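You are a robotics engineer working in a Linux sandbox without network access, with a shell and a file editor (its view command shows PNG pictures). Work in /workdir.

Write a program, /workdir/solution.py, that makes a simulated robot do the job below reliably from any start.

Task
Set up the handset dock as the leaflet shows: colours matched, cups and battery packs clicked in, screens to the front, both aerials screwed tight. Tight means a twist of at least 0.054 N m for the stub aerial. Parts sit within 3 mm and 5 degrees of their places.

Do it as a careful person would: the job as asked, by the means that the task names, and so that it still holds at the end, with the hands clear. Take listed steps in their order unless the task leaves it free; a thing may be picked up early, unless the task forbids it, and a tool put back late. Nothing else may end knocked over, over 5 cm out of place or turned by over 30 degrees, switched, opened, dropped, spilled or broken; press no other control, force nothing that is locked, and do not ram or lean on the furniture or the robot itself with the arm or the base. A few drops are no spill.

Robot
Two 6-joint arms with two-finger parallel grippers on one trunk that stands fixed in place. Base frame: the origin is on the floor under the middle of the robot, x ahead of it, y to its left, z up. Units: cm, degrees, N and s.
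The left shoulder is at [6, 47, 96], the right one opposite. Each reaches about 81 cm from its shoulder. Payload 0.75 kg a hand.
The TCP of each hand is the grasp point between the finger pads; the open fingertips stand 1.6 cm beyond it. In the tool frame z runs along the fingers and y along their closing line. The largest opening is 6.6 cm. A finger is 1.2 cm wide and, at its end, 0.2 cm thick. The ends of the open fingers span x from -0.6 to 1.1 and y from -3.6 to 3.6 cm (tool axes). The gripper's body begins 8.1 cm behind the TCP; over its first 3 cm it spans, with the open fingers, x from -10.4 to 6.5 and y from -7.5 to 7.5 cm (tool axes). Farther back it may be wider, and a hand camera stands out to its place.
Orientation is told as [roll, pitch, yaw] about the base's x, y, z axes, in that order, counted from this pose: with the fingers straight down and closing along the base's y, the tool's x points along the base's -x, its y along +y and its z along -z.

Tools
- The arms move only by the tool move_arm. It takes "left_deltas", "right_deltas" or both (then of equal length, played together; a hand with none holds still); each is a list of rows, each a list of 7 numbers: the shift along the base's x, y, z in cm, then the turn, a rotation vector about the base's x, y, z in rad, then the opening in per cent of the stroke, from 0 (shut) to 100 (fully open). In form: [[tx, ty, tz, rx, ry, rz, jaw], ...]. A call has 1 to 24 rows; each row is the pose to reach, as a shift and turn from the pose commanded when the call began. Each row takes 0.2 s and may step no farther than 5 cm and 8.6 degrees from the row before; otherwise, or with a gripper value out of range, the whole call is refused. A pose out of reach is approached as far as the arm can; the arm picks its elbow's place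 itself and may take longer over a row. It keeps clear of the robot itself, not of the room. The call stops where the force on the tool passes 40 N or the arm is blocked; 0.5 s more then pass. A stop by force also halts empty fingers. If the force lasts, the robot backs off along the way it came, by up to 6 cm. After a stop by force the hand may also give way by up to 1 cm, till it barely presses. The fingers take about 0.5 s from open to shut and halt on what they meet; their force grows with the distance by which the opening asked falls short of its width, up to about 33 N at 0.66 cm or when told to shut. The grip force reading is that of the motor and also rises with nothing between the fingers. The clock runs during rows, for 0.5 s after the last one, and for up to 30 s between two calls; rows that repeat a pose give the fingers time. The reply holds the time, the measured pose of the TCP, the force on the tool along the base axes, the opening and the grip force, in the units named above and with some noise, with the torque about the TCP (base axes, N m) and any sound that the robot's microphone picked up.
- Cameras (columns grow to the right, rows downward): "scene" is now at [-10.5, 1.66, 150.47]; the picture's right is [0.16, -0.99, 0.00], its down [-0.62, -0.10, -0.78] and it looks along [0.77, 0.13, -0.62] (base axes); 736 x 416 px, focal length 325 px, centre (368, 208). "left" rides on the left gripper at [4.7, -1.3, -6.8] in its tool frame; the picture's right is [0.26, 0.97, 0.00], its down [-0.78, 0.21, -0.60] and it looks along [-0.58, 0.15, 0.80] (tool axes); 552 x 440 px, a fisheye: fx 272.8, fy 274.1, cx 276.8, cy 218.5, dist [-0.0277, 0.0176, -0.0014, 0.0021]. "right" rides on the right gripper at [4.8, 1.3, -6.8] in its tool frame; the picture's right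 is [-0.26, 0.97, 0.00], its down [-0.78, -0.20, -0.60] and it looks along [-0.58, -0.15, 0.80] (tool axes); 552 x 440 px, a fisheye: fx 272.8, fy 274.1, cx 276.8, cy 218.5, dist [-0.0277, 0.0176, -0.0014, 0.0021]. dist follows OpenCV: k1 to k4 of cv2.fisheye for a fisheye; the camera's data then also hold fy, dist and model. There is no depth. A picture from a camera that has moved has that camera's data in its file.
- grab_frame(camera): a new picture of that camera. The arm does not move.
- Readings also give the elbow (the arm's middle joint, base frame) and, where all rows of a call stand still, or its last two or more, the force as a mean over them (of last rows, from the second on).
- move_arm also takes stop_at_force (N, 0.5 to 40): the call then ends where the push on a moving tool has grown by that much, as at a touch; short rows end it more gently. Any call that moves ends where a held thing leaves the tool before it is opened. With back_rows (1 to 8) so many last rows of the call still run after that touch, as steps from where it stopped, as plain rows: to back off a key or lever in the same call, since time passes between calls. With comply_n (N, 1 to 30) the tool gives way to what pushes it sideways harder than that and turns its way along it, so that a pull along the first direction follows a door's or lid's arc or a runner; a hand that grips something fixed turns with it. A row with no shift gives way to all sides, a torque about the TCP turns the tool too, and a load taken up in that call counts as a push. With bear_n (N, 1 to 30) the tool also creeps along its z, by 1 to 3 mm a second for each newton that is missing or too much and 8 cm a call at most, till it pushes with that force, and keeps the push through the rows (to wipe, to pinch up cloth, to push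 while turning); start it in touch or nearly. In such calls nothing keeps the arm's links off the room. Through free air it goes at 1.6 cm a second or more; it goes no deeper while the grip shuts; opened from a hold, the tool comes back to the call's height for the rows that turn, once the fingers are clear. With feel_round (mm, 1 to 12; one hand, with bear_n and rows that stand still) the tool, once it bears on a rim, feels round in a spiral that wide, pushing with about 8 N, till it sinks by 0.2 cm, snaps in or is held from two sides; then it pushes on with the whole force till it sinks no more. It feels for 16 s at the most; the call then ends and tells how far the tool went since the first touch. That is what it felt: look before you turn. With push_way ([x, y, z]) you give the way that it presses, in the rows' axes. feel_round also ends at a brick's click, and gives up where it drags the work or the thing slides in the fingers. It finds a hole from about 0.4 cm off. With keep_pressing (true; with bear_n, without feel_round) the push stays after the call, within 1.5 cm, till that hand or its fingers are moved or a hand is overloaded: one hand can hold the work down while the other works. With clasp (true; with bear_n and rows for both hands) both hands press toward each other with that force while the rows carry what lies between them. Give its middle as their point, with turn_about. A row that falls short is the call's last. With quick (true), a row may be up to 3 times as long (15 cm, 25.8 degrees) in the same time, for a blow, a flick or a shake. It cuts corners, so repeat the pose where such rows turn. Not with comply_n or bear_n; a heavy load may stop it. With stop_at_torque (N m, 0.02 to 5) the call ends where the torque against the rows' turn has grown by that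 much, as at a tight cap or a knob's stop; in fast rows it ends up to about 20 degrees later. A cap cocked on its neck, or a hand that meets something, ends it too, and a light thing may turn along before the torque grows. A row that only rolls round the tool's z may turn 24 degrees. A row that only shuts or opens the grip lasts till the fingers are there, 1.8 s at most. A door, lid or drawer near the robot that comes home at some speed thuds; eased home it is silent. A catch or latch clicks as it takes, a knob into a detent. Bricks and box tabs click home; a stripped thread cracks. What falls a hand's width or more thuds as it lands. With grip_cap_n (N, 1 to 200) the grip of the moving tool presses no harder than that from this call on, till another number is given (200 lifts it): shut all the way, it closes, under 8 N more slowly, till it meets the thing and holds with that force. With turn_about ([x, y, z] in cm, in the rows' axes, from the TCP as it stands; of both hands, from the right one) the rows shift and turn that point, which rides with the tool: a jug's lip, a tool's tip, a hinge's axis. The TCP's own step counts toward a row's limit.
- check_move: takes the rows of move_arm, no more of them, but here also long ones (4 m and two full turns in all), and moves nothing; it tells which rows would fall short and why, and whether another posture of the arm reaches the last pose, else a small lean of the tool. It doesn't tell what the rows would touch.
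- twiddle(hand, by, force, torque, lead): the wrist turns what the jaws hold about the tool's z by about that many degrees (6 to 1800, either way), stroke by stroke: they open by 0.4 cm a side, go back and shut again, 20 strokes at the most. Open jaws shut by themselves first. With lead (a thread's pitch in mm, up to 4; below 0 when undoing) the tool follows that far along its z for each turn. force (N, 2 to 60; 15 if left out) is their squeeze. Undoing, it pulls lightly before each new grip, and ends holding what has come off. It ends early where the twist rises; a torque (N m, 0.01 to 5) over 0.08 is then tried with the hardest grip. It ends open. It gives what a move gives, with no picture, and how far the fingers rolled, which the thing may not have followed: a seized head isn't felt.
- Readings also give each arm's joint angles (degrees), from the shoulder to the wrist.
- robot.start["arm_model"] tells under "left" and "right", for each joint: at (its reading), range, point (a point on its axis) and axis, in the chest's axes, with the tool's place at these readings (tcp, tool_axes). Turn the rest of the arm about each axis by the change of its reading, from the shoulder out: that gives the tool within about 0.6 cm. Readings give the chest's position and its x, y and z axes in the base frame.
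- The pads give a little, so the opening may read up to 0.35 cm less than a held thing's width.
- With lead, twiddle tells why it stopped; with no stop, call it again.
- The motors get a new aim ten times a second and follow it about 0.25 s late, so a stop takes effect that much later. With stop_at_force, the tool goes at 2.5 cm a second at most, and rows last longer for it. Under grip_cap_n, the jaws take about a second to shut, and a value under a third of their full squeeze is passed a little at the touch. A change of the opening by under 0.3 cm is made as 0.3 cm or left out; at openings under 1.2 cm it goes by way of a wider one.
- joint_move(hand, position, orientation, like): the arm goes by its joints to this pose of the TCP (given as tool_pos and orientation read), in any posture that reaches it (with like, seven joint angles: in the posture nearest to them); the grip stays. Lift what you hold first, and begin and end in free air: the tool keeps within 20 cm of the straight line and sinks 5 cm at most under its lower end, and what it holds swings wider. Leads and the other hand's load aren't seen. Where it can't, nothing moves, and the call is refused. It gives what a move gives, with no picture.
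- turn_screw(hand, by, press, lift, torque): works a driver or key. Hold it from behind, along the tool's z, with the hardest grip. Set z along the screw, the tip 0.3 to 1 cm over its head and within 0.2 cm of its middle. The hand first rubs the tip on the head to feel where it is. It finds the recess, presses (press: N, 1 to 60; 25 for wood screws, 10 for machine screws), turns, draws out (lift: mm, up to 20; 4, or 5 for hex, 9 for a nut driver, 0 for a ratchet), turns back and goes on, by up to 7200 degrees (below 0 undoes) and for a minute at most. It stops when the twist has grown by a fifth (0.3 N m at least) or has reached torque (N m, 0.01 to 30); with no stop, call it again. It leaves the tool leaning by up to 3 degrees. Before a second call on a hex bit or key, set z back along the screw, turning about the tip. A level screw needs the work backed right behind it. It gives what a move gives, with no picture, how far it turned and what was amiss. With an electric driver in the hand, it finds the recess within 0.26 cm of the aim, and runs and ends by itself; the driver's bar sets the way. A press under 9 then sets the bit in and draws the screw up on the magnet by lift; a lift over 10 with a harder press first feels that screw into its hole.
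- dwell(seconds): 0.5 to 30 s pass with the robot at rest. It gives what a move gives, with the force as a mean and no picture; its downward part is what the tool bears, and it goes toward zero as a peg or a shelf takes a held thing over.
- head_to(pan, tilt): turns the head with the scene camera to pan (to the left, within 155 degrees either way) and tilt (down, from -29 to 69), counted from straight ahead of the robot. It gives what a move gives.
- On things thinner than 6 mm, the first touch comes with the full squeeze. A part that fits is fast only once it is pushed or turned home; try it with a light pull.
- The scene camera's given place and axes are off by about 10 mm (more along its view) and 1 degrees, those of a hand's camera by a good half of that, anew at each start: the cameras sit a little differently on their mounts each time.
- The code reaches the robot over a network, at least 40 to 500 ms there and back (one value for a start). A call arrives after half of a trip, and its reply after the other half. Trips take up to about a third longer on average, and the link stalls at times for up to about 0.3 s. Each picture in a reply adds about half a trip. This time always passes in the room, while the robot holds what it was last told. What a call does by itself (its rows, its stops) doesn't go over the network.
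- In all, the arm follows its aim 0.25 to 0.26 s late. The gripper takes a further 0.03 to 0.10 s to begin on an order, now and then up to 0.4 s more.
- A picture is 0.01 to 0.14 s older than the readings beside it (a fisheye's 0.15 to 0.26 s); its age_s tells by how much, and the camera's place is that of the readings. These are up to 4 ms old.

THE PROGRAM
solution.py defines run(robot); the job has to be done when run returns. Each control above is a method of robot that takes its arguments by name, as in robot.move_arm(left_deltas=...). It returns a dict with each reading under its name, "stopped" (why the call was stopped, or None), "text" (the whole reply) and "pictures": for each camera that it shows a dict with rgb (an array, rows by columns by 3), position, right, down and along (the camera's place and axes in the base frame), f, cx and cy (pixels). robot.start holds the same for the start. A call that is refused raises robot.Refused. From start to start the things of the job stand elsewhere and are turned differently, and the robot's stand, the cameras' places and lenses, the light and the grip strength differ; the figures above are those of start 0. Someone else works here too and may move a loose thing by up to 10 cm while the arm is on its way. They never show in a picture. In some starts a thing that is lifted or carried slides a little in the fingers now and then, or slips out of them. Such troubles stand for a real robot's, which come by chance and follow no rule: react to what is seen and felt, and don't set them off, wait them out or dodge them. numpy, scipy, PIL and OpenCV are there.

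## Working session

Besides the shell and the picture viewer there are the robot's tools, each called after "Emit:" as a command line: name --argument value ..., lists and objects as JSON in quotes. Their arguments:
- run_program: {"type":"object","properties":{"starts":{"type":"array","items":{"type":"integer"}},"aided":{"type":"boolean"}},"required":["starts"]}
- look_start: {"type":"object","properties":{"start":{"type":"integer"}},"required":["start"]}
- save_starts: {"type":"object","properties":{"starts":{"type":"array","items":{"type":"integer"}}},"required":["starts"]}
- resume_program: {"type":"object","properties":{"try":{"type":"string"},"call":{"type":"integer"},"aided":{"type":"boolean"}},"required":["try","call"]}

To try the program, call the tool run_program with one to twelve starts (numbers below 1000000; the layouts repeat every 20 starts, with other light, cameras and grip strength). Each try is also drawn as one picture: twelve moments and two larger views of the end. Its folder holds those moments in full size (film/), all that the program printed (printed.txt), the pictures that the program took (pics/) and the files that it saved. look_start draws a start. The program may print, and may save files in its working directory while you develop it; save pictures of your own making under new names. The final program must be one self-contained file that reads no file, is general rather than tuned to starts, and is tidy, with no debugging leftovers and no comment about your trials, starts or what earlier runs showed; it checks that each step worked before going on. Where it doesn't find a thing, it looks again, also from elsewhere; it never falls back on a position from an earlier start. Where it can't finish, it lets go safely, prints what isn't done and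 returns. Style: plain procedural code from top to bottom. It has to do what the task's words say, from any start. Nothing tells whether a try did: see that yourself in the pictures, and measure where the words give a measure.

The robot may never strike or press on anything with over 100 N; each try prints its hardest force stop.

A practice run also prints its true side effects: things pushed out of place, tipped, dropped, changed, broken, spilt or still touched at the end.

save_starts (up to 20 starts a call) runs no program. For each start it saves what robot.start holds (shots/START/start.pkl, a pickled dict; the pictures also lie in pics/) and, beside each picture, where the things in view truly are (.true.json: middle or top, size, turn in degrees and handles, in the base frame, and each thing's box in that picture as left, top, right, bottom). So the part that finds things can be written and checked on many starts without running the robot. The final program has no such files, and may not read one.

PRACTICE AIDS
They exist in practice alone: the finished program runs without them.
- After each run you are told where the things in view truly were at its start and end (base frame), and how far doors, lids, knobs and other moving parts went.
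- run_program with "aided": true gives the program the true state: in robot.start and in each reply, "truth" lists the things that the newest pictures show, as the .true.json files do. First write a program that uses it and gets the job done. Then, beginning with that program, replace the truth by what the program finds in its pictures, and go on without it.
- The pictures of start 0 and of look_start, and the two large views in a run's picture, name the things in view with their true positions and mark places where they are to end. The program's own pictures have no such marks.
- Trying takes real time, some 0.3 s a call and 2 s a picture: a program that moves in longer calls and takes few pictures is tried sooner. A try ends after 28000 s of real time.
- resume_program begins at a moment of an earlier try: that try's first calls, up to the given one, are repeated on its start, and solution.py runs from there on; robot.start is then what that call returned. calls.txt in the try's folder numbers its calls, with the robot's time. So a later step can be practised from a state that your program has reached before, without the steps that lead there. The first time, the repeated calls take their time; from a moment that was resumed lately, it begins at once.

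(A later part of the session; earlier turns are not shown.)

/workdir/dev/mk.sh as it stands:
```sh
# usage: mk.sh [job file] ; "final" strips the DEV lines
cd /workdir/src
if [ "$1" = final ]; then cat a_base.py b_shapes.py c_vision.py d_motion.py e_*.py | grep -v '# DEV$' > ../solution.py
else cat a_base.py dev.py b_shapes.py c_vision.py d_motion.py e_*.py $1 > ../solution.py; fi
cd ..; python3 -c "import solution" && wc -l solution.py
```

```bash
cd /workdir; cat src/a_base.py src/d_motion.py
```

```text
"""Sets up the handset dock as its leaflet shows.

The dock is found with the scene camera and then serves to calibrate both arms and their
cameras. All poses are told in the frame in which the dock stood at first: the origin on the
board under its middle, x to its back, y to bay A, z up. Lengths are in cm, angles in rad.
"""
from functools import partial

import cv2
import numpy as np
from scipy.linalg import block_diag
from scipy.optimize import least_squares
from scipy.spatial import ConvexHull
from scipy.spatial.transform import Rotation

HANDS = ("left", "right")
X, Y, Z = np.eye(3)
RANDOM = np.random.default_rng(1)
LINK = {}      # the robot and its last readings
ARM = {}       # for each hand: calibration, commanded joints and opening
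THINGS = {}    # every thing by its name: its shape and where it is
cv2.setNumThreads(1)


# ---------------------------------------------------------------- frames

def frame(axes=np.eye(3), place=(0, 0, 0)):
    axes, place = np.asarray(axes, float), np.asarray(place, float)
    pose = np.zeros(np.broadcast_shapes(axes.shape[:-2], place.shape[:-1]) + (4, 4))
    pose[..., :3, :3], pose[..., :3, 3], pose[..., 3, 3] = axes, place, 1
    return pose


def shift(*place):
    return frame(place=place)


def rot(vector):
    vector = np.asarray(vector, float)
    return Rotation.from_rotvec(vector.reshape(-1, 3)).as_matrix().reshape(vector.shape + (3,))


def turn(axis, degrees):
    return frame(rot(np.multiply.outer(np.radians(degrees), axis)))


def inv(pose):
    back = np.swapaxes(pose[..., :3, :3], -1, -2)
    return frame(back, -(back @ pose[..., :3, 3:])[..., 0])


def apply(pose, points):
    points = np.asarray(points, float)
    if points.ndim == 1:
        return pose[..., :3, :3] @ points + pose[..., :3, 3]
    return points @ np.swapaxes(pose[..., :3, :3], -1, -2) + pose[..., None, :3, 3]


def moved(pose, step, pivot):
    """The pose shifted by step[:3] and turned by the vector step[3:] about the pivot."""
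    step = np.asarray(step, float)
    axes = rot(step[..., 3:])
    return frame(axes, step[..., :3] + pivot - (axes @ np.asarray(pivot, float)[..., None])[..., 0]) @ pose


def lifted(pose, height):
    return frame(place=np.multiply.outer(height, Z)) @ pose


def between(first, second, point=(0, 0, 0)):
    """The shift of a point that rides on the pose, and the turn, from the first pose to the second."""
    swing = Rotation.from_matrix(second[:3, :3] @ first[:3, :3].T).as_rotvec()
    return np.r_[apply(second, point) - apply(first, point), swing]


def norm(vector):
    return np.linalg.norm(vector, axis=-1)


def unit(vector):
    return vector / (norm(vector)[..., None] + 1e-12)


def grid(*axes):
    return np.stack(np.meshgrid(*axes, indexing="ij"), -1).reshape(-1, len(axes))


# ---------------------------------------------------------------- the arms

SHOULDER = {"left": shift(6, 47, 96), "right": shift(6, -47, 96)}
JOINT_SIGNS = {"left": np.array([-1, 1, 1, -1, 1, -1]), "right": np.ones(6)}
UPPER_ARM, FOREARM, HAND_LENGTH = np.array([5.955, 0, 30]), 30.0, 19.98
STRAIGHT_DOWN = np.diag([-1.0, 1, -1])
MOUNT = {"left": frame(rot([-0.5435, -0.4187, 1.2644]), [4.667, -1.242, -6.841]),
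         "right": frame(rot([-0.4479, -0.5825, 1.7594]), [4.674, 1.295, -6.809])}
STIFFNESS = np.array([55, 220, 220, 48, 60, 24])               # N m / rad
PLAY = np.radians([0.26, 0.7, 0.33, 0.1, 0.08, 0.18])          # how far each joint trails its aim
SAG = np.radians([0, 0.022, 0.017, 0.029, 0.02, 0])            # how far it sags for each cm of lever
CLOSE_ENOUGH = np.radians([0.05, 0.08, 0.08, 0.15, 0.12, 0.2])
PARKED = np.radians([0, -22, 103, 0, 80, 0])
WIDEST = 6.6
PAD = np.array([0.2, 0, 1.0])                                  # where the pads bear, in tool axes
FINGER = np.array([[1.68, 0.43, 0.03, 0.5], [-1, 1.33, 0.28, 1.45], [-3, 2.0, 0.47, 2.3],
                   [-5, 2.68, 0.66, 3.9], [-8.1, 2.68, 0.3, 3.9]])   # z, half width, inner and outer face


def links(joints):
    """Elbow, wrist and tool pose as seen from the shoulder."""
    def about(axis, k):
        return rot(joints[..., k, None] * axis)
    axes = about(Z, 0) @ about(Y, 1)
    elbow = axes @ UPPER_ARM
    axes = axes @ about(Y, 2)
    wrist = elbow + FOREARM * axes[..., 2]
    axes = axes @ about(Z, 3) @ about(Y, 4) @ about(Z, 5)
    return elbow, wrist, frame(axes, wrist + HAND_LENGTH * axes[..., 2])


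def solve_joints(pose, is_reached=False):
    """Joint angles for a tool pose as seen from the shoulder; nan where it is out of reach."""
    wrist = pose[..., :3, 3] - HAND_LENGTH * pose[..., :3, 2]
    upper, kink = norm(UPPER_ARM), np.arctan2(UPPER_ARM[0], UPPER_ARM[2])
    cosine = (norm(wrist) ** 2 - upper ** 2 - FOREARM ** 2) / (2 * upper * FOREARM)
    bend = np.arccos(np.clip(cosine, -1, 1))
    waist = np.arctan2(wrist[..., 1], wrist[..., 0])
    lift = (np.arctan2(norm(wrist[..., :2]), wrist[..., 2]) - kink
            - np.arctan2(FOREARM * np.sin(bend), upper + FOREARM * np.cos(bend)))
    forearm = rot(waist[..., None] * Z) @ rot((lift + bend + kink)[..., None] * Y)
    rest = np.swapaxes(forearm, -1, -2) @ pose[..., :3, :3]
    joints = np.stack([waist, lift, bend + kink, np.arctan2(rest[..., 1, 2], rest[..., 0, 2]),
                       np.arccos(np.clip(rest[..., 2, 2], -1, 1)), np.arctan2(rest[..., 2, 1], -rest[..., 2, 0])], -1)
    return np.where((np.abs(cosine)[..., None] <= 1) | is_reached, joints, np.nan)


def sensed(hand):
    """The joint angles that the motors report."""
    reading = LINK["reading"]
    axes = Rotation.from_euler("xyz", reading[hand + "_orientation"], degrees=True).as_matrix() @ STRAIGHT_DOWN
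    return solve_joints(inv(SHOULDER[hand]) @ frame(axes, reading[hand + "_tool_pos"]), True)


def tool(hand, joints=None):
    """Where the tool truly is when the motors report these joint angles."""
    joints = sensed(hand) if joints is None else joints
    return ARM[hand]["base"] @ links(joints + ARM[hand]["offset"])[2]


def joints_for(hand, pose):
    return solve_joints(inv(ARM[hand]["base"]) @ pose) - ARM[hand]["offset"]


def strain(joints, straightest=35):
    """A cost that grows towards the joints' limits and the stretched arm, and is infinite beyond."""
    angle = np.degrees(joints)
    lowest, highest = np.array([-100, -90, straightest, -165, 20, -165]), np.array([100, 66, 150, 165, 112, 165])
    margin = np.minimum(angle - lowest, highest - angle)
    cost = (np.maximum(1 - margin / [10, 6, 25, 25, 15, 20], 0) ** 2).sum(-1)
    return np.where((margin >= 0).all(-1), cost, np.inf)


def opening(hand):
    return LINK["reading"][hand + "_finger_gap"]


# ---------------------------------------------------------------- room to move

# Space off the board that is left to the leaflet, to whatever lies at the sides, to the robot's stand and to the wall.
KEEP_OUT = [(shift(41, 5, 0), np.array([19, 35, 30])), (shift(18, 67, 0), np.array([42, 20, 5])),
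            (shift(18, -67, 0), np.array([42, 20, 7])), (shift(-47, 0, 0), np.array([23, 80, 10])),
            (shift(0, -88, 0), np.array([100, 20, 100]))]


def fill(low, high, radius):
    """Spheres (x, y, z, radius) that fill a box."""
    low, high = np.add(low, radius), np.subtract(high, radius)
    counts = np.ceil(np.maximum(high - low, 0) / (1.5 * radius) - 0.01).astype(int) + 1
    centres = grid(*[np.linspace(a, b, n) if n > 1 else [(a + b) / 2] for a, b, n in zip(low, high, counts)])
    return np.c_[centres, np.full(len(centres), radius)]


def spheres_of(thing, largest):
    return fill(thing["middle"] - thing["half"], thing["middle"] + thing["half"], min(thing["half"].min(), largest))


def hand_spheres():
    """Spheres in tool axes; the last column tells to which side each goes when the fingers open."""
    finger = []
    for z in (1.4, 0.9, 0.3, -0.4, -1.2, -2.2, -3.4, -4.8, -6.6):
        half, inner, outer = (np.interp(-z, -FINGER[:, 0], FINGER[:, k]) for k in (1, 2, 3))
        finger.append(fill([PAD[0] - half, inner, z], [PAD[0] + half, outer, z], (outer - inner) / 2))
    finger = np.vstack(finger)
    body = np.vstack([fill([-2.4, -7.7, -11.1], [2.8, 7.7, -8.0], 1.55),
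                      fill([-10.6, -2.4, -13], [-5.6, 2.4, -8.4], 1.4),
                      fill([3.6, -2.2, -9.4], [6.7, 2.2, -6.3], 1.2), fill([-6, -2, -14], [4, 2, -10], 2),
                      fill([-3.2, -3.2, -23], [3.2, 3.2, -10], 3.2)])
    return np.vstack([np.c_[spheres, np.full(len(spheres), side)]
                      for spheres, side in ((finger, 1), (finger * [1, -1, 1, 1], -1), (body, 0))])


HAND_SPHERES = hand_spheres()
HAND_SLOP = 0.1 * norm(HAND_SPHERES[:, :3] - 1.5 * Z)     # farther from the fingertips, more room is wanted


def other_hand(hand):
    return HANDS[hand == "left"]


def load_of(hand):
    return [thing for thing in parts() if rides_on(thing, hand)]


def hand_at(poses, gaps):
    """The centres of the hand's spheres at these tool poses and openings."""
    return apply(poses, HAND_SPHERES[:, :3] + np.multiply.outer(np.multiply.outer(gaps, HAND_SPHERES[:, 4] / 2), Y))


def arm_spheres(hand, joints, gap):
    """Centres and radii of spheres over hand and forearm, for each row of joint angles."""
    base = ARM[hand]["base"]
    elbow, wrist, pose = links(joints + ARM[hand]["offset"])
    forearm = apply(base, wrist[:, None] + np.linspace(0.1, 1, 7)[:, None] * (elbow - wrist)[:, None])
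    return np.concatenate([hand_at(base @ pose, gap), forearm], 1), np.r_[HAND_SPHERES[:, 3], [3.5] * 7]


def blocks_of(things):
    """The things as boxes: the pose of the middle and half the size."""
    blocks = []
    for thing in things:
        pose = where(thing)
        if thing["name"] == "dock":
            blocks.append((pose @ shift(0, 0, DOCK_TOP / 2), thing["half"] * [1, 1, 0] + DOCK_TOP / 2 * Z))
            blocks += [(pose @ shift(x, y, DOCK_TOP), np.array([0.5, 0.5, STUD_HEIGHT])) for x, y in STUDS.values()]
        else:
            blocks.append((pose @ shift(*thing["middle"]), thing["half"]))
    return blocks


def room(centres, radii, wanted, blocks):
    """For each row of spheres, the smallest gap to the blocks as a share of the gap wanted; 1 at most."""
    least = np.ones(len(centres))
    lowest, highest = (centres - (radii + wanted)[:, None]).min(1), (centres + (radii + wanted)[:, None]).max(1)
    for pose, half in blocks:
        reach = np.abs(pose[:3, :3]) @ half
        near = np.flatnonzero(((lowest < pose[:3, 3] + reach) & (highest > pose[:3, 3] - reach)).all(1) & (least > -1))
        outside = np.abs((centres[near] - pose[:3, 3]) @ pose[:3, :3]) - half
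        gaps = norm(np.maximum(outside, 0)) + np.minimum(outside.max(2), 0) - radii
        least[near] = np.minimum(least[near], (gaps / wanted).min(1))
    return least


def hand_room(poses, gaps, things, keep_out=()):
    """The room that the hand has among the things when it works at these poses."""
    centres, body = hand_at(poses, gaps), HAND_SPHERES[:, 4] == 0
    return np.minimum(room(centres, HAND_SPHERES[:, 3], 0.3 + HAND_SLOP, blocks_of(things)),
                      room(centres[:, body], HAND_SPHERES[body, 3], HAND_SLOP[body], keep_out))


def thing_room(thing, poses, wanted):
    """The room that the thing has in these poses among the other things."""
    spheres = spheres_of(thing, 1.3)
    others = [other for other in placed()
              if other["kind"] != "ground" and other is not thing and not rides_on(other, thing["name"])]
    return room(apply(poses, spheres[:, :3]), spheres[:, 3], np.full(len(spheres), wanted), blocks_of(others))


def travel_room(hand, joints, gap):
    """The room that the arm and its load have when they pass through these joint angles."""
    load, other = load_of(hand), other_hand(hand)
    centres, radii = arm_spheres(hand, joints, gap)
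    wanted = 4 + np.r_[HAND_SLOP, [2] * 7]
    for thing in load:
        spheres = spheres_of(thing, 0.9)
        carried = apply(tool(hand, joints) @ inv(tool(hand)) @ where(thing), spheres[:, :3])
        centres = np.concatenate([centres, carried], 1)
        radii, wanted = np.r_[radii, spheres[:, 3]], np.r_[wanted, [4.5] * len(spheres)]
    blocks = blocks_of(thing for thing in placed() if not rides_on(thing, hand)) + KEEP_OUT
    if not all(is_placed(thing) for thing in parts()):
        blocks.append((shift(0, 0, 0), np.array([40, 70, 13])))
    others, sizes = arm_spheres(other, sensed(other)[None], opening(other))
    blocks += [(shift(*point), np.full(3, size + 1)) for point, size in zip(others[0, ::2], sizes[::2]) if size > 1]
    return room(centres, radii, wanted, blocks)


# ---------------------------------------------------------------- moving

def call(tool_name, **arguments):
    """Tells whether the robot took the call and went through with it."""
    try:
        reply = getattr(LINK["robot"], tool_name)(**arguments)
    except LINK["robot"].Refused as refusal:
        print("Refused:", refusal)
        return False
    LINK["reading"] = reply
    sounds = [line for line in reply["text"].splitlines() if "heard" in line]
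    LINK["clicks"] += any("snap" in sound or "click" in sound for sound in sounds)
    dev_call(tool_name, arguments, reply)  # DEV
    return not reply["stopped"] and "out of reach" not in reply["text"]


def dense(path, step=3.5):
    """The path of joint angles with enough points put between for the tool to make only small steps."""
    points = [path[:1]]
    for start, end in zip(path, path[1:]):
        poses = links(np.linspace(start, end, 9))[2]
        length = norm(np.diff(poses[:, :3, 3], axis=0)).max() / step
        swing = Rotation.from_matrix((poses[1:] @ inv(poses[:-1]))[:, :3, :3]).magnitude().max() / 0.125
        points.append(np.linspace(start, end, 2 + int(8 * max(length, swing)))[1:])
    return np.vstack(points)


def send(hand, path, rest=0, **options):
    """Commands the joints along the path. Tells whether the robot went through with it."""
    arm = ARM[hand]
    path = np.array([arm["aim"], *path] + [path[-1]] * rest)
    path[1:, 2], path[1:, 4] = np.maximum(path[1:, 2], np.radians(23)), np.maximum(path[1:, 4], np.radians(10))
    path = dense(path)[1:]
    for piece in np.array_split(path, (len(path) + 23) // 24):
        start = links(arm["aim"])[2]
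        rows = [[*between(start, pose).tolist(), 100 * arm["jaw"] / WIDEST] for pose in links(piece)[2]]
        if not call("move_arm", **{hand + "_deltas": rows}, **options):
            arm["aim"], arm["astray"] = aim_for(hand, sensed(hand)), True
            return False
        arm["aim"] = piece[-1]
    return True


def set_aim(hand, joints):
    """Goes to these joint angles by an absolute command, after which the robot's aim is known for sure."""
    pose = SHOULDER[hand] @ links(joints)[2]
    angles = Rotation.from_matrix(pose[:3, :3] @ STRAIGHT_DOWN).as_euler("xyz", degrees=True)
    like = np.insert(np.degrees(joints * JOINT_SIGNS[hand]), 2, 0)
    if call("joint_move", hand=hand, position=pose[:3, 3].tolist(), orientation=angles.tolist(), like=like.tolist()):
        ARM[hand].update(aim=joints, astray=False)


def grip(hand, width, **options):
    ARM[hand]["jaw"] = float(np.clip(width, 0, WIDEST))
    return send(hand, [ARM[hand]["aim"]], 1, **options)


def route(hand, goal, gap):
    """The least risky way to the goal on which the arm first rises by its shoulder and at last sinks by it."""
    start, shoulder = sensed(hand), np.eye(6)[1]
    rises = grid(*[[0, 0.1, 0.22, 0.36, 0.55]] * 2)
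    best = np.inf, None
    for first, second in rises[np.argsort(rises.sum(1))]:
        path = np.array([start, start - first * shoulder, goal - second * shoulder, goal])
        if best[0] > 0.1 * (first + second):
            risk = (np.exp(6 - 6 * travel_room(hand, dense(path, 1.8), gap)) - 1).sum() / 400
            best = min(best, (risk + 0.1 * (first + second), path), key=lambda pair: pair[0])
    return best[1]


def aim_for(hand, joints):
    """The aim that makes the joints settle at these angles, but for their play."""
    heights = links(joints[..., None, :] + 1e-5 * np.eye(7, 6))[2][..., 2, 3]
    return joints + SAG * (heights[..., :6] - heights[..., 6:]) / 1e-5 + ARM[hand]["bias"]


def learn_bias(hand, start, least):
    """Learns how far off their aim the joints settle; those that came over the least angle have used up their play."""
    arm, here = ARM[hand], sensed(hand)
    lag = arm["aim"] - aim_for(hand, here)
    play = np.where(np.abs(here - start) > least, PLAY * np.sign(here - start), np.clip(lag, -PLAY, PLAY))
    arm["bias"] = arm["bias"] + 0.25 * np.clip(lag - play, -0.012, 0.012)


def travel(hand, goal, jaw=None):
    """Goes through free air to these joint angles. Tells whether it got there."""
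    arm = ARM[hand]
    if not np.isfinite(goal).all():
        return False
    if arm["astray"]:
        arm["bias"] = np.zeros(6)
        set_aim(hand, aim_for(hand, sensed(hand)) - 0.02 * np.eye(6)[1])
    arm.update(base=arm["stand"], jaw=arm["jaw"] if jaw is None else jaw)
    way = route(hand, goal, max(arm["jaw"], opening(hand)))
    path, trailing, origin = [], np.zeros(6), way[0]
    for start, end, step in zip(way, way[1:], (2, 3.5, 2)):
        if norm(end - start) > 0:
            moving = np.abs(end - start) > CLOSE_ENOUGH
            trailing, origin = np.where(moving, PLAY * np.sign(end - start), trailing), np.where(moving, start, origin)
            path += list(aim_for(hand, dense(np.array([start, end, end]), step)[1:]) + trailing)
    went = send(hand, path or [arm["aim"]], 1)
    if went:
        learn_bias(hand, origin, 0.03)
    return went


def park(hand):
    if np.abs(sensed(hand) - PARKED).max() > 0.1:
        travel(hand, PARKED)


def give_for(hand, force, point):
    """How far beyond their place the joints must be aimed for the tool to push with this force at this point."""
    joints = sensed(hand)
    poses = tool(hand, np.vstack([joints, joints + 1e-5 * np.eye(6)]))
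    places = apply(poses, apply(inv(poses[0]), point)) / 100
    return (places[1:] - places[0]) / 1e-5 @ force / STIFFNESS


def nudge(hand, target, push=None, point=None, step=1.0, rest=1):
    """One straight move to the target that allows for the play in the joints; in touch, with a push (N) at a point."""
    start, here = sensed(hand), tool(hand)
    way = between(here, target)
    count = 1 + int(max(norm(way[:3]) / step, norm(way[3:]) / (0.08 * step)))
    path = joints_for(hand, moved(here, np.outer(np.arange(1, count + 1) / count, way), here[:3, 3]))
    path = path[path[:, 2] > min(np.radians(25), start[2])] - start
    if not len(path):
        return False
    give = 0 if push is None else give_for(hand, np.asarray(push, float), target[:3, 3] if point is None else point)
    side = np.sign(path[-1] + give) * (np.abs(path[-1] + give) > CLOSE_ENOUGH)
    went = send(hand, aim_for(hand, start + path) + give + PLAY * side, rest)
    if went and push is None:
        learn_bias(hand, start, 1.5 * CLOSE_ENOUGH)
    return went


def sweep(hand, poses, push=np.zeros(3), **options):
    """Takes the tool through these close poses, the first being about where it is, with a push (N) at the pads."""
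    joints = joints_for(hand, poses[1:])
    if not np.isfinite(joints).all():
        return False
    trailing = [np.clip(ARM[hand]["aim"] - aim_for(hand, sensed(hand)), -PLAY, PLAY)]
    for step in np.diff([sensed(hand), *joints], axis=0):
        trailing.append(np.clip(trailing[-1] + 4 * step, -PLAY, PLAY))
    return send(hand, aim_for(hand, joints) + trailing[1:] + give_for(hand, push, apply(tool(hand), PAD)), **options)


def settle(hand, target, within, tries, point=PAD, upright=0.5):
    """Nudges till a point of the tool is within so many cm of its target; errors in height count by `upright`."""
    for attempt in range(tries + 1):
        error = between(tool(hand), target, point)
        if norm(error[:3] * [1, 1, upright]) < within and norm(error[3:]) < 0.008 + 0.05 * within:
            return True
        if attempt == tries or not nudge(hand, target):
            return False


def descend(hand, target, within):
    """Comes straight down on the target from above it. Tells whether nothing was in the way."""
    height = tool(hand)[2, 3] - target[2, 3]
    settle(hand, lifted(target, height), 2 * within, 3, upright=0.2)
    for stop in np.linspace(height, 0.3, 2 + int(abs(height) / 2.2))[1:]:
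        if not nudge(hand, lifted(target, stop)):
            return False
        if tool(hand)[2, 3] - target[2, 3] > stop + 0.9:
            bias = ARM[hand]["bias"]
            nudge(hand, lifted(target, stop))
            if tool(hand)[2, 3] - target[2, 3] > stop + 0.9:
                ARM[hand]["bias"] = bias
                return False
        settle(hand, lifted(target, stop), 2.5 * within, 2, upright=0)
    return True


def rise(hand, height):
    """Goes straight up, or as far as the arm reaches."""
    target = lifted(tool(hand), height)
    nudge(hand, lifted(tool(hand), min(height, 1.5)), step=0.5)
    return nudge(hand, target, step=1.5, rest=1)


# ---------------------------------------------------------------- looking about

def viewpoints(hand, point, nearest, farthest, count=900):
    """Joint angles that give the hand's camera a clear view of the point, their costs and the camera's places."""
    lean = np.c_[RANDOM.normal(0, 0.5, (count, 2)), np.zeros(count)]
    axes = rot(lean) @ turn(Z, RANDOM.uniform(0, 360, count))[:, :3, :3] @ STRAIGHT_DOWN
    eye, distance = ARM[hand]["mount"][:3, 3], RANDOM.uniform(nearest, farthest, count)
    poses = frame(axes, point) @ frame(place=-eye - np.outer(distance, unit(np.array([-0.33, -0.04 * eye[1], 1]))))
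    joints, eyes = joints_for(hand, poses), apply(poses, eye)
    cost = strain(joints)
    keep = np.flatnonzero(np.isfinite(cost) & (eyes[:, 2] - point[2] > 0.3 * distance))
    keep = keep[travel_room(hand, joints[keep], WIDEST) >= 0.8]
    scene = [(thing, pose) for thing, pose in present_scene()
             if (np.abs(apply(inv(pose), point) - thing["middle"]) > thing["half"] + 0.3).any()]
    keep = keep[cast(scene, point, unit(eyes[keep] - point))["depth"] > distance[keep]]
    return joints[keep], cost[keep], eyes[keep]


def look_at(point, hands, distances, unlike, steep=1):
    """A picture of the point by whichever of the hands can best take it, from another side than these pictures."""
    choices = []
    for hand in hands:
        joints, cost, eyes = viewpoints(hand, point, *distances)
        cost = cost + 0.25 * np.abs(joints - sensed(hand)).max(1)
        cost += 0.04 * norm(eyes - point) - steep * unit(eyes - point)[:, 2]
        for picture in unlike:
            cost += 4 * np.maximum(unit(eyes - point) @ unit(picture["pose"][:3, 3] - point) - 0.5, 0)
        if len(cost):
            choices.append((cost.min(), hand, joints[cost.argmin()]))
    if not choices:
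        return []
    _, hand, joints = min(choices, key=lambda choice: choice[0])
    park(other_hand(hand))
    travel(hand, joints, WIDEST)
    return [look(hand)]


def find_dock():
    """The dock's pose in the robot's base frame, or None."""
    tilts = [(0, 52), (0, 42), (20, 50), (-20, 50), (0, 62)]
    for pan, tilt in tilts:
        call("head_to", pan=pan, tilt=tilt)
        picture = grab("scene")

        def score(poses):
            return dock_likeness(picture, inv(picture["pose"]) @ poses)
        guesses = grid(np.arange(24, 76, 1.5), np.arange(-30, 31, 2.0), [70, 75, 80], [-24, -12, 0, 12, 24])
        poses = frame(place=guesses[:, :3]) @ turn(Z, guesses[:, 3])
        scores = np.concatenate([score(some) for some in np.array_split(poses, 10)])
        pose, merit = climb(score, poses[np.argsort(-scores)[:8]], [1, 1, 2, 0, 0, 0.08], np.zeros(3))
        picture["pose"] = inv(pose) @ picture["pose"]
        camera = fit([picture], THINGS["dock"], FIXED, 2, leeway([2, 2, 3], [0.3, 0.3, 4]))[0]
        dev_note("dock", merit, pose[:3, 3], THINGS["dock"]["support"], (given_pose(picture) @ inv(camera))[:3, 3])  # DEV
        if merit > 0.6 and THINGS["dock"]["support"] > 0.4:
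            return given_pose(picture) @ inv(camera)
    return None


def relocate_dock():
    """Looks at the dock from afar, in case it has been moved. Tells whether it was seen."""
    pictures = []
    for _ in range(4):
        pictures += look_at(centre(THINGS["dock"]), HANDS, (28, 36), pictures)
        if pictures and track(pictures[-1], THINGS["dock"], leeway([2, 2, 0.01], [0.05, 0.05, 5])):
            dev_note("DOCK", between(np.eye(4), where(THINGS["dock"])))  # DEV
            return True
    return False


def solve_arm(hand, shots, base):
    """Fits the arm's base, its joints' offsets and its camera's mount to where the camera was seen to be."""
    joints, cameras = (np.array(column) for column in zip(*shots))
    spread = np.r_[2, 2, 2, 0.015, 0.015, 0.04, 0.03, 0.03, 0.03, 0.06, 0.06, 0.06, 0.4, 0.4, 0.6, 0.007, 0.007, 0.007]

    def model(values):
        values = values * spread
        return dict(base=moved(base, values[:6], np.zeros(3)), offset=values[6:12],
                    mount=MOUNT[hand] @ frame(rot(values[15:]), values[12:15]))

    def misfit(values):
        arm = model(values)
        error = arm["base"] @ links(joints + arm["offset"])[2] @ arm["mount"] @ inv(cameras)
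        swings = Rotation.from_matrix(error[:, :3, :3]).as_rotvec()
        return np.r_[np.c_[error[:, :3, 3] / 0.06, swings / 0.004].ravel(), values]
    values = least_squares(misfit, np.zeros(18)).x
    values = least_squares(misfit, values, loss="soft_l1").x
    ARM[hand].update(model(values), stand=model(values)["base"])
    dev_note("arm", hand, len(shots), "rms", np.sqrt((misfit(values)[:-18].reshape(-1, 6) ** 2).mean(0)), values * spread)  # DEV
    return np.abs(misfit(values)[:-18]).reshape(-1, 6).max(1)


def calibrate(hand):
    """Views the dock from many postures. Returns the pictures, or None if the arm could not be pinned down."""
    dock, base, shots, pictures, tried = THINGS["dock"], ARM[hand]["base"], [], [], [PARKED]
    side = 1 if hand == "left" else -1
    for attempt in range(22):
        point = np.array([0, side * RANDOM.uniform(-3, 12), DOCK_TOP + 1.5])
        joints, cost, eyes = viewpoints(hand, point, 22, 32)
        if not len(joints):
            continue
        novelty = norm((joints[:, None] - tried) * [3, 1.5, 1.5, 1, 1.5, 0.6]).min(1) * min(attempt / 2, 1)
        cost += 0.5 * np.abs(joints - sensed(hand)).max(1) - 2 * novelty - 3 * np.minimum(unit(eyes - point)[:, 2], 0.8)
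        tried.append(joints[cost.argmin()])
        travel(hand, tried[-1], WIDEST)
        picture = look(hand)
        if len(shots) < 5:
            spread, wrist = np.array([1.5, 1.5, 1.5, 0.07, 0.07, 0.07]), apply(picture["pose"], -8 * Z)
            guesses = moved(picture["pose"], RANDOM.normal(size=(3000, 6)) * spread, wrist)
            picture["pose"], _ = climb(lambda poses: dock_likeness(picture, inv(poses)), guesses, spread / 2, 25 * Z, 7)
        camera = fit([picture], dock, FIXED, 10, leeway(2, 4))[0]
        dev_note("view", np.degrees(picture["joints"]), dock["support"], dock["shown"])  # DEV
        if dock["support"] > 0.55 and dock["shown"] > 200:
            shots.append((picture["joints"], camera))
            pictures.append(picture)
            misfits = solve_arm(hand, shots, base)
            if len(shots) > 5 and misfits.max() > 6:
                del shots[misfits.argmax()], pictures[misfits.argmax()]
                misfits = solve_arm(hand, shots, base)
            if len(shots) >= 10 and misfits.max() <= 6:
                for picture, (_, camera) in zip(pictures, shots):
                    picture["pose"] = camera
                return pictures
    return None
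```

```bash
cd /workdir; cat src/e_bb_seat.py src/e_c_job.py
```

```text
# ---------------------------------------------------------------- seating parts

# Where to aim at a socket, one go after another.
HOPS = [np.zeros(3)] * 3 + [apply(turn(Z, 140 * k), (0.2 + 0.02 * k) * X) for k in range(9)]


def socket_error(thing, goal, socket, point=(0, 0, 0)):
    """How far the thing is from its goal, in the socket's axes: the shift at a point of the socket, and the turn."""
    return between(np.eye(4), inv(socket) @ where(thing) @ inv(goal) @ socket, point)


def corners_to_try(hand, socket):
    """The socket's corners, first the one that is nearest to the arm's shoulder."""
    return np.sign(apply(inv(socket), ARM[hand]["base"][:3, 3])[:2]) * np.array([(1, 1), (-1, -1), (1, -1), (-1, 1)])


def slip_in(hand, thing, seat, half, depth, corner, host, firmly, overshoot):
    """Brings a box-shaped plug into its socket: a corner dips in, slides to the socket's corner, and the rest follows.

    seat() gives the thing's goal and the socket: the middle of its floor, with z up. Tells whether the plug went in.
    """
    outward = np.r_[corner, 0]
    tip = outward * np.r_[half, 0]

    def aim(lean, inset, height):
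        goal, socket = seat()
        step = np.r_[height * Z - inset * outward, np.cross(Z, outward / np.r_[half, 1]) * 0.15 * lean]
        return socket @ moved(np.eye(4), step, tip) @ inv(socket) @ goal @ inv(thing["at"])

    def push(lean, inset, height, down, aside):
        socket = seat()[1]
        nudge(hand, aim(lean, inset, height), socket[:3, :3] @ (aside * outward - down * Z), apply(socket, tip), rest=1)
        dev_seat(f"push {lean} {inset} {height:.2f} {down} {aside}", hand, thing, seat, tip)  # DEV

    descend(hand, aim(1, 0.35, depth + 0.7), 0.2)
    if not inspect(hand, thing, host):
        return False
    point = apply(inv(aim(1, 0.35, depth)) @ seat()[1], tip + depth * Z)
    settle(hand, aim(1, 0.35, depth + 0.3), 0.15, 6, point)
    dev_seat("hover", hand, thing, seat, tip)  # DEV
    for height, down in ((depth - 0.05, 0), (depth - 0.3, 0), (depth - 0.35, 2.5)):
        push(1, 0.35, height, down, 0)
    for aside in firmly * np.array([0.3, 0.6, 1]):
        push(1, 0, depth - 0.45, 3, aside)
        if (socket_error(thing, *seat(), tip)[:2] * corner).max() > overshoot:
            return False
    for lean in (0.5, 0):
        push(lean, 0, depth - 0.5, 3.5, 0.75 * firmly)
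    push(0, 0, depth - 0.68, 4, 0)
    return socket_error(thing, *seat())[2] < depth - 0.2


def press_home(hand, thing, seat):
    """Presses the held thing straight down, harder and harder, till it clicks."""
    clicks, righting = LINK["clicks"], np.zeros(6)
    for force in range(7, 32, 4):
        goal, socket = seat()
        target = goal @ inv(thing["at"])
        went = nudge(hand, moved(target, righting, socket[:3, 3]), -force * Z, socket[:3, 3], rest=2)
        dev_seat(f"press {force}", hand, thing, seat)  # DEV
        if LINK["clicks"] > clicks or not went:
            break
        righting[3:] += 0.7 * between(tool(hand), target)[3:]
    return LINK["clicks"] > clicks


def over_seat(thing, seat, height, aside):
    """The tool pose that holds the thing so high over its seat and so far aside."""
    goal, socket = seat()
    return socket @ shift(*(height * Z + aside)) @ inv(socket) @ goal @ inv(thing["at"])


def sinks_to(hand, thing, seat, height, aside, forces):
    """Lowers the held thing with these pushes (N) in turn. Tells whether it came down to this height over its seat."""
    for force in forces:
        nudge(hand, over_seat(thing, seat, height, aside), -force * Z, where(thing)[:3, 3])
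        dev_seat(f"lower {height:.2f} {force}", hand, thing, seat)  # DEV
        if socket_error(thing, *seat())[2] < height + 0.3:
            return True
    return False


def hover(hand, thing, seat, rim, aside):
    """Holds the thing just over a rim that is so high over its seat on the dock. Tells whether all looks right."""
    descend(hand, over_seat(thing, seat, rim + 0.6, aside), 0.2)
    if not inspect(hand, thing, THINGS["dock"]):
        return False
    settle(hand, over_seat(thing, seat, rim + 0.35, aside), 0.1, 6, thing["at"][:3, 3], 0.3)
    dev_seat("hover", hand, thing, seat)  # DEV
    return True


def pass_rim(hand, thing, seat, rim):
    """Lowers the held thing past a rim that is so high over its seat on the dock. Tells whether it got by.

    Where it comes down on the rim, the next go makes up for how far off it came, and later ones feel about.
    """
    allowance = np.zeros(3)
    for hop in HOPS:
        dev_note("ATTEMPT", thing["name"], hand, hop, allowance)  # DEV
        if not hover(hand, thing, seat, rim, hop + allowance):
            return False
        if sinks_to(hand, thing, seat, rim - 0.48, hop + allowance, (0, 1.5, 2 if thing["is_rod"] else 4)):
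            return True
        error = socket_error(thing, *seat())[:3]
        allowance = np.clip(allowance - (error - hop) * [0.7, 0.7, 0], -0.35, 0.35)
        rise(hand, max(rim + 0.8 - error[2], 0.3))
    return False


def lower_into(hand, thing, seat, depth, inside=np.zeros(3)):
    """Lowers the held thing into a socket so deep, keeping so far aside once in. Tells whether it got to the floor."""
    for _ in range(3):
        if not pass_rim(hand, thing, seat, depth):
            break
        heights = np.linspace(depth - 0.5, 0, 2 + int(depth / 1.2))[1:]
        if all(sinks_to(hand, thing, seat, height, inside, (0, 3, 7)) for height in heights):
            return sinks_to(hand, thing, seat, 0, np.zeros(3), [4]) or holds(hand, thing)
        if thing["is_rod"] and socket_error(thing, *seat())[2] < depth - 1:
            return True
        rise(hand, depth + 0.8 - socket_error(thing, *seat())[2])
    return False


def set_on_stud(hand, aerial, seat):
    """Feels the stud's top with the edge of the held aerial's foot, then lowers the aerial on to it.

    Tells whether it has sunk below that top, into the thread.
    """
    top = STUD_HEIGHT - NUT_HEIGHT
    for side in (1, -1, 1, -1):
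        aside = 0.5 * side * unit(tool(hand)[:3, 1] @ seat()[1][:3, :3] * [1, 1, 0])
        if not hover(hand, aerial, seat, top, aside):
            break
        for force in (0, 1.5):
            sinks_to(hand, aerial, seat, top - 0.48, aside, [force])
        felt, level = socket_error(aerial, *seat())[2], LINK["reading"][hand + "_tool_pos"][2]
        dev_note("FELT", felt, level)  # DEV
        rise(hand, 0.8)
        if abs(felt - top) > 0.37:
            continue
        if not pass_rim(hand, aerial, seat, felt):
            break
        sinks_to(hand, aerial, seat, felt - 0.5, socket_error(aerial, *seat())[:3] * [1, 1, 0], [1.5])
        if not inspect(hand, aerial, THINGS["dock"]):
            break
        drop = level - LINK["reading"][hand + "_tool_pos"][2]
        dev_seat(f"drop {drop:.2f} ON", hand, aerial, seat)  # DEV
        if 0.22 < drop < 0.65 and norm(socket_error(aerial, *seat())[:2]) < 0.35:
            return True
        rise(hand, 1)
    return False


def screw_down(hand, aerial, seat, held_at):
    """Turns the aerial that stands on its stud between the fingers, stroke by stroke, and lets go.

    Tells whether it is down on the stud's nut and tight: at the thread's end its twist has stopped three strokes
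    running, or the hard grip has slid a whole turn round it, which takes more twist than is asked for.
    """
    home = seat()[1][:3, 3]
    start, width = (value[0] for value in free_arcs(hand, aerial, seat()[0], dict(pose=held_at[None])))
    start = (start + 180) % 360 - 180
    dev_note("arc", start, width)  # DEV

    def angle():
        return np.degrees(between(seat()[0] @ held_at, tool(hand))[5])

    def arc(last, drift=np.zeros(3)):
        shares = np.linspace(0, 1, 2 + int(abs(last - angle()) / 7))
        turns = turn(Z, angle() + shares * (last - angle()))
        return frame(place=np.outer(shares, drift)) @ lifted(seat()[0], THREAD_LENGTH) @ turns @ held_at

    stops, misses, is_tight, most_turns = 0, 0, False, max(aerial["turns"], THREAD_TURNS) + 1.5
    while not is_tight and misses < 2 and aerial["turns"] < most_turns:
        grip(hand, 0, grip_cap_n=28)
        misses = misses + 1 if opening(hand) < 0.8 else 0
        before, drift = angle(), np.clip(home - seat()[1][:3, 3], -0.6, 0.6) * [1, 1, 0]
        sweep(hand, arc(start - width, drift), -1.5 * Z, stop_at_torque=0.06 + 0.01 * min(stops, 2))
        stops = stops + 1 if "torque" in (LINK["reading"]["stopped"] or "") else 0
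        aerial["turns"] += 0 if misses else max(before - angle(), 20) / 360
        dev_note("stroke", before, angle(), 360 * aerial["turns"], stops, LINK["reading"][hand + "_moment"], opening(hand), drift, LINK["reading"][hand + "_finger_force"])  # DEV
        grip(hand, STROKE_JAW)
        picture = dict(look(hand), pinned=True)
        misses += 2 * (not is_in_place(picture, THINGS["dock"]))
        set_pose(aerial, lifted(seat()[0], THREAD_LENGTH * max(1 - aerial["turns"] / THREAD_TURNS, 0)))
        track(picture, aerial, leeway([0.1, 0.1, 0.3], [2, 2, 0.1]))
        is_down = socket_error(aerial, *seat())[2] < 0.25 and not misses
        is_tight = is_down and aerial["turns"] > THREAD_TURNS + (0.1 if stops >= 3 else 1.1)
        dev_seat("free", hand, aerial, seat)  # DEV
        if not is_tight and misses < 2:
            sweep(hand, arc(start), rest=1)
            settle(hand, arc(start)[-1], 0.2, 2)
    rise(hand, hover_height(aerial, where(aerial), tool(hand)))
    return is_tight


# ---------------------------------------------------------------- the steps

def cup_seat(colour):
    return where(THINGS["dock"]) @ shift(0, BAYS[colour], DOCK_TOP - POCKET_DEPTH)


def handset_seat(colour):
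    return cup_seat(colour) @ shift(0, 0, CUP_FLOOR)


def pack_seat(handset, proud=PACK_PROUD):
    """Where the pack lies in the handset; before it is clicked in, it stands proud."""
    return where(handset) @ shift(BAY_FLOOR + proud, 0, BAY_MIDDLE)


def stylus_seat(colour):
    return where(THINGS["dock"]) @ shift(-3.6, BAYS[colour] - 5, DOCK_TOP - HOLE_DEPTH)


def aerial_seat(side):
    return where(THINGS["dock"]) @ shift(*STUDS[side], DOCK_TOP + NUT_HEIGHT)


def nearest_loose(kind, place, penalty=0):
    """The loose thing of this kind that is nearest to the place; each failed grasp counts as so many cm more."""
    def remoteness(thing):
        return penalty * len(thing["failed"]) + (norm(centre(thing) - place) if is_placed(thing) else 200)
    return min((thing for thing in of_kind(kind) if thing["on"] is None), key=remoteness)


def fit_cup(colour):
    """Clicks the cup into its pocket."""
    cup, dock = THINGS[colour + " cup"], THINGS["dock"]

    def seat():
        return cup_seat(colour), cup_seat(colour)
    held = fetch(cup, lambda: cup_seat(colour), dock)
    if held is None:
        return False
    hand, grasp, _ = held
    clicks = LINK["clicks"]
    for corner in corners_to_try(hand, seat()[1]):
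        dev_note("ATTEMPT", cup["name"], hand, corner)  # DEV
        is_in = slip_in(hand, cup, seat, np.array([1.9, 3.1]), POCKET_DEPTH, corner, dock, 2.6, 0.6)
        if is_in and LINK["clicks"] == clicks:
            press_home(hand, cup, seat)
        if LINK["clicks"] > clicks:
            let_go(hand, cup, grasp["jaw"], "dock")
            set_pose(cup, cup_seat(colour))
            return True
        rise(hand, 3)
    give_up(hand, cup, grasp)
    return False


def lies_open(handset):
    return where(handset)[2, 0] > 0.99


def set_on_board(handset, up):
    """Sets the handset down at a free spot of the board with this axis up."""
    poses = free_stations(handset)[0]
    poses = poses[poses[:, 2, :3] @ up > 0.9]
    if not len(poses):
        return False
    middles = apply(poses, handset["middle"])
    goal = poses[(np.abs(np.abs(middles[:, 1]) - 27) + 0.3 * norm(middles - centre(handset))
                  + 3 * norm(poses[:, :3, 1] - where(handset)[:3, 1])).argmin()]
    held = fetch(handset, lambda: goal)
    if held is not None:
        put_down(held[0], handset, goal, held[1]["jaw"])
    return held is not None and is_placed(handset)


def lay_pack(handset):
    """Lays a pack loosely into the handset's bay, which no hand can reach well enough once the handset stands."""
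    pack = nearest_loose("pack", centre(handset), 10)
    if not is_placed(pack) and not find(pack):
        return False
    if not (lies_open(handset) and plan(pack, pack_seat(handset))) and not set_on_board(handset, X):
        return False

    def seat():
        return pack_seat(handset, 0), pack_seat(handset, 0) @ turn(Y, 90)
    held = fetch(pack, lambda: pack_seat(handset) if lies_open(handset) else None, handset)
    if held is None:
        return False
    hand, grasp, _ = held
    for corner in corners_to_try(hand, seat()[1]):
        dev_note("ATTEMPT", pack["name"], hand, corner)  # DEV
        if slip_in(hand, pack, seat, np.array([3.02, 1.8]), 1.3 - BAY_FLOOR, corner, handset, 1.0, 1.2):
            let_go(hand, pack, grasp["jaw"], handset["name"])
            return has_stayed(hand, pack, lambda: pack_seat(handset), leeway(0.2, 3), [0.6, 0.35, 0.35])
        rise(hand, 3)
        if not is_placed(handset):
            break
    give_up(hand, pack, grasp)
    return False


def fit_handset(colour):
    """Stands the handset, with a pack lying in it, in its cup."""
    handset, dock = THINGS[colour + " handset"], THINGS["dock"]
    if not is_placed(handset) and not find(handset):
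        return False
    if not riders(handset) and not lay_pack(handset):
        return False

    def seat():
        return handset_seat(colour), handset_seat(colour)
    held = fetch(handset, lambda: handset_seat(colour) if riders(handset) else None, dock)
    if held is None:
        return False
    hand, grasp, _ = held
    if not lower_into(hand, handset, seat, CUP_HEIGHT - CUP_FLOOR, 0.15 * X):
        give_up(hand, handset, grasp)
        return False
    let_go(hand, handset, grasp["jaw"], "dock")
    return has_stayed(hand, handset, lambda: handset_seat(colour), leeway([0.2, 0.15, 0.2], [1, 2, 2]), [1.2, 0.8, 0.6])


def pinch(handset):
    """Pinches the standing handset from front and back. Tells whether its pack has clicked in."""
    if not riders(handset) or (is_refuted(THINGS["dock"]) and not relocate_dock()):
        return False
    move = plan_pinch(handset) if is_placed(handset) or find(handset) else None
    if move is None or not riders(handset) or where(handset)[2, 2] < 0.9:
        return False
    hand, entry, pose, height = move
    pack, clicks, thickness, level = riders(handset)[0], LINK["clicks"], WIDEST, (where(handset) @ entry)[2, 3] + height
    if come_down(hand, THINGS[handset["on"] or handset["name"]], lambda: where(handset) @ entry, height, WIDEST):
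        for depth in (0, 0.4):
            settle(hand, lifted(where(handset) @ pose, -depth), 0.2, 4, upright=1)
            grip(hand, 4.6)
            grip(hand, 0, grip_cap_n=10)
            grip(hand, 0, grip_cap_n=200)
            thickness = opening(hand)
            dev_note("PINCH", thickness, between(where(handset) @ pose, tool(hand), PAD))  # DEV
            grip(hand, 4.6)
            if LINK["clicks"] > clicks or thickness < CLICKED_THICKNESS:
                break
        settle(hand, where(handset) @ entry, 0.5, 1)
        grip(hand, WIDEST)
    rise(hand, level - tool(hand)[2, 3])
    if thickness < CLICKED_THICKNESS - 0.5:
        forget(pack)
        attach(handset, None)
    elif LINK["clicks"] > clicks or thickness < CLICKED_THICKNESS:
        set_pose(pack, pack_seat(handset, 0))
    return is_clicked(pack)


def click_pack(colour):
    """Clicks the pack into the handset in its cup; if that can't be done there, takes the handset out for it."""
    handset = THINGS[colour + " handset"]
    if not any(is_clicked(pack) for pack in riders(handset)):
        if handset["on"] != "dock" and not persist(fit_handset, colour):
            return False
        if not (pinch(handset) or pinch(handset) or (riders(handset) and set_on_board(handset, Z) and pinch(handset))):
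            return False
    return handset["on"] == "dock" or persist(fit_handset, colour)


def fit_stylus(colour):
    """Stands the stylus in its hole."""
    stylus, dock = THINGS[colour + " stylus"], THINGS["dock"]
    held = fetch(stylus, lambda: stylus_seat(colour), dock)
    if held is None:
        return False
    hand, grasp, stop = held
    spin = turn(Z, np.degrees(between(stylus_seat(colour), stop)[5]))

    def seat():
        return stylus_seat(colour) @ spin, stylus_seat(colour)
    if not lower_into(hand, stylus, seat, HOLE_DEPTH):
        give_up(hand, stylus, grasp)
        return False
    let_go(hand, stylus, grasp["jaw"], "dock")
    return has_stayed(hand, stylus, lambda: seat()[0], leeway([0.3, 0.3, 0.4], [3, 3, 0.1]), [1.3, 1.3, 0.6])


def fit_aerial(side):
    """Sets an aerial on the stud and screws it tight."""
    dock = THINGS["dock"]
    is_taken = any(aerial["on"] == "dock" and norm(centre(aerial) - aerial_seat(side)[:3, 3]) < 8
                   for aerial in of_kind("aerial"))
    if is_taken or not relocate_dock():
        return False
    aerial = nearest_loose("aerial", aerial_seat(side)[:3, 3])
    held = fetch(aerial, lambda: aerial_seat(side), dock)
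    if held is None:
        return False
    hand, grasp, stop = held
    spin = turn(Z, np.degrees(between(aerial_seat(side), stop)[5]))

    def seat():
        return aerial_seat(side) @ spin, aerial_seat(side)
    if not set_on_stud(hand, aerial, seat):
        give_up(hand, aerial, grasp)
        return False
    held_at, aerial["turns"] = inv(aerial["at"]), 0
    attach(aerial, "dock")
    for _ in range(3):
        if screw_down(hand, aerial, seat, held_at):
            set_pose(aerial, seat()[0])
            return True
        relocate_dock()
        if not has_stayed(hand, aerial, lambda: lifted(seat()[0], THREAD_LENGTH / 2),
                          leeway([0.2, 0.2, 0.3], [2, 2, 0.1]), [1, 1, 0.7]):
            break
        height = hover_height(aerial, seat()[0], seat()[0] @ held_at)
        if not come_down(hand, dock, lambda: lifted(seat()[0], THREAD_LENGTH) @ held_at, height, grasp["jaw"]):
            break
    return False


# ---------------------------------------------------------------- the job

def wake(robot):
    LINK.update(robot=robot, reading=robot.start, clicks=0)
    add_kit()
    dev_wrap(robot)  # DEV
    for hand in HANDS:
        ARM[hand] = dict(base=SHOULDER[hand], offset=np.zeros(6), mount=MOUNT[hand], aim=sensed(hand), astray=True,
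                         bias=np.zeros(6), jaw=WIDEST)
        if hand not in robot.start["pictures"]: continue  # DEV
        ARM[hand]["given_mount"] = inv(tool(hand)) @ given_pose(robot.start["pictures"][hand])


def survey():
    """Finds the dock, calibrates the arms on it and looks for all parts. Tells whether work can begin."""
    for hand in HANDS:
        set_aim(hand, PARKED)
    dock = find_dock()
    if dock is None:
        return False
    for hand in HANDS:
        ARM[hand]["base"] = ARM[hand]["stand"] = inv(dock) @ SHOULDER[hand]
    pictures = []
    for hand, side in zip(HANDS, (1, -1)):
        if not calibrate(hand):
            return False
        for x, y in ((-10, 16), (2, 24), (2, 35), (-9, 32)):
            pictures += look_at(np.array([x, side * y, 2.0]), [hand], (27, 34), pictures[-1:], steep=3)
        park(hand)
    for kind in ("handset", "cup", "stylus", "pack", "aerial"):
        for thing in of_kind(kind):
            thing["is_doubtful"] = search(thing, pictures) < 0.25
    dev_note("survey", *[f"\n   {thing['name']} {thing['is_doubtful']} {is_placed(thing) and centre(thing)}" for thing in parts()])  # DEV
    LINK["working"] = True  # DEV
    return all(find(thing) for thing in parts() if thing["is_doubtful"])


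def persist(step, *arguments):
    """Tries a step till it is done, but not for ever."""
    return any(step(*arguments) for _ in range(5))


def run(robot):
    steps = [("finding the dock and its parts", survey)]
    for kind, step in (("cup", fit_cup), ("handset", fit_handset), ("handset's pack", click_pack)):
        steps += [(f"the {colour} {kind}", step, colour) for colour in ("green", "blue", "yellow")]
    steps += [(f"the {colour} stylus", fit_stylus, colour) for colour in ("green", "yellow", "blue")]
    steps += [(f"the {side} aerial", fit_aerial, side) for side in STUDS]
    wake(robot)
    dev_resume(robot, steps)  # DEV
    while steps and persist(*steps[0][1:]):
        dev_step(steps)  # DEV
        steps.pop(0)
    for hand in HANDS:
        park(hand)
    dev_end(steps)  # DEV
    print("Not done: " + ", ".join(step[0] for step in steps) if steps else "The dock is set up.")
```

```bash
cd /workdir; sh dev/mk.sh; cp -r src keep/src_ctx13
```

```text
2325 solution.py
```

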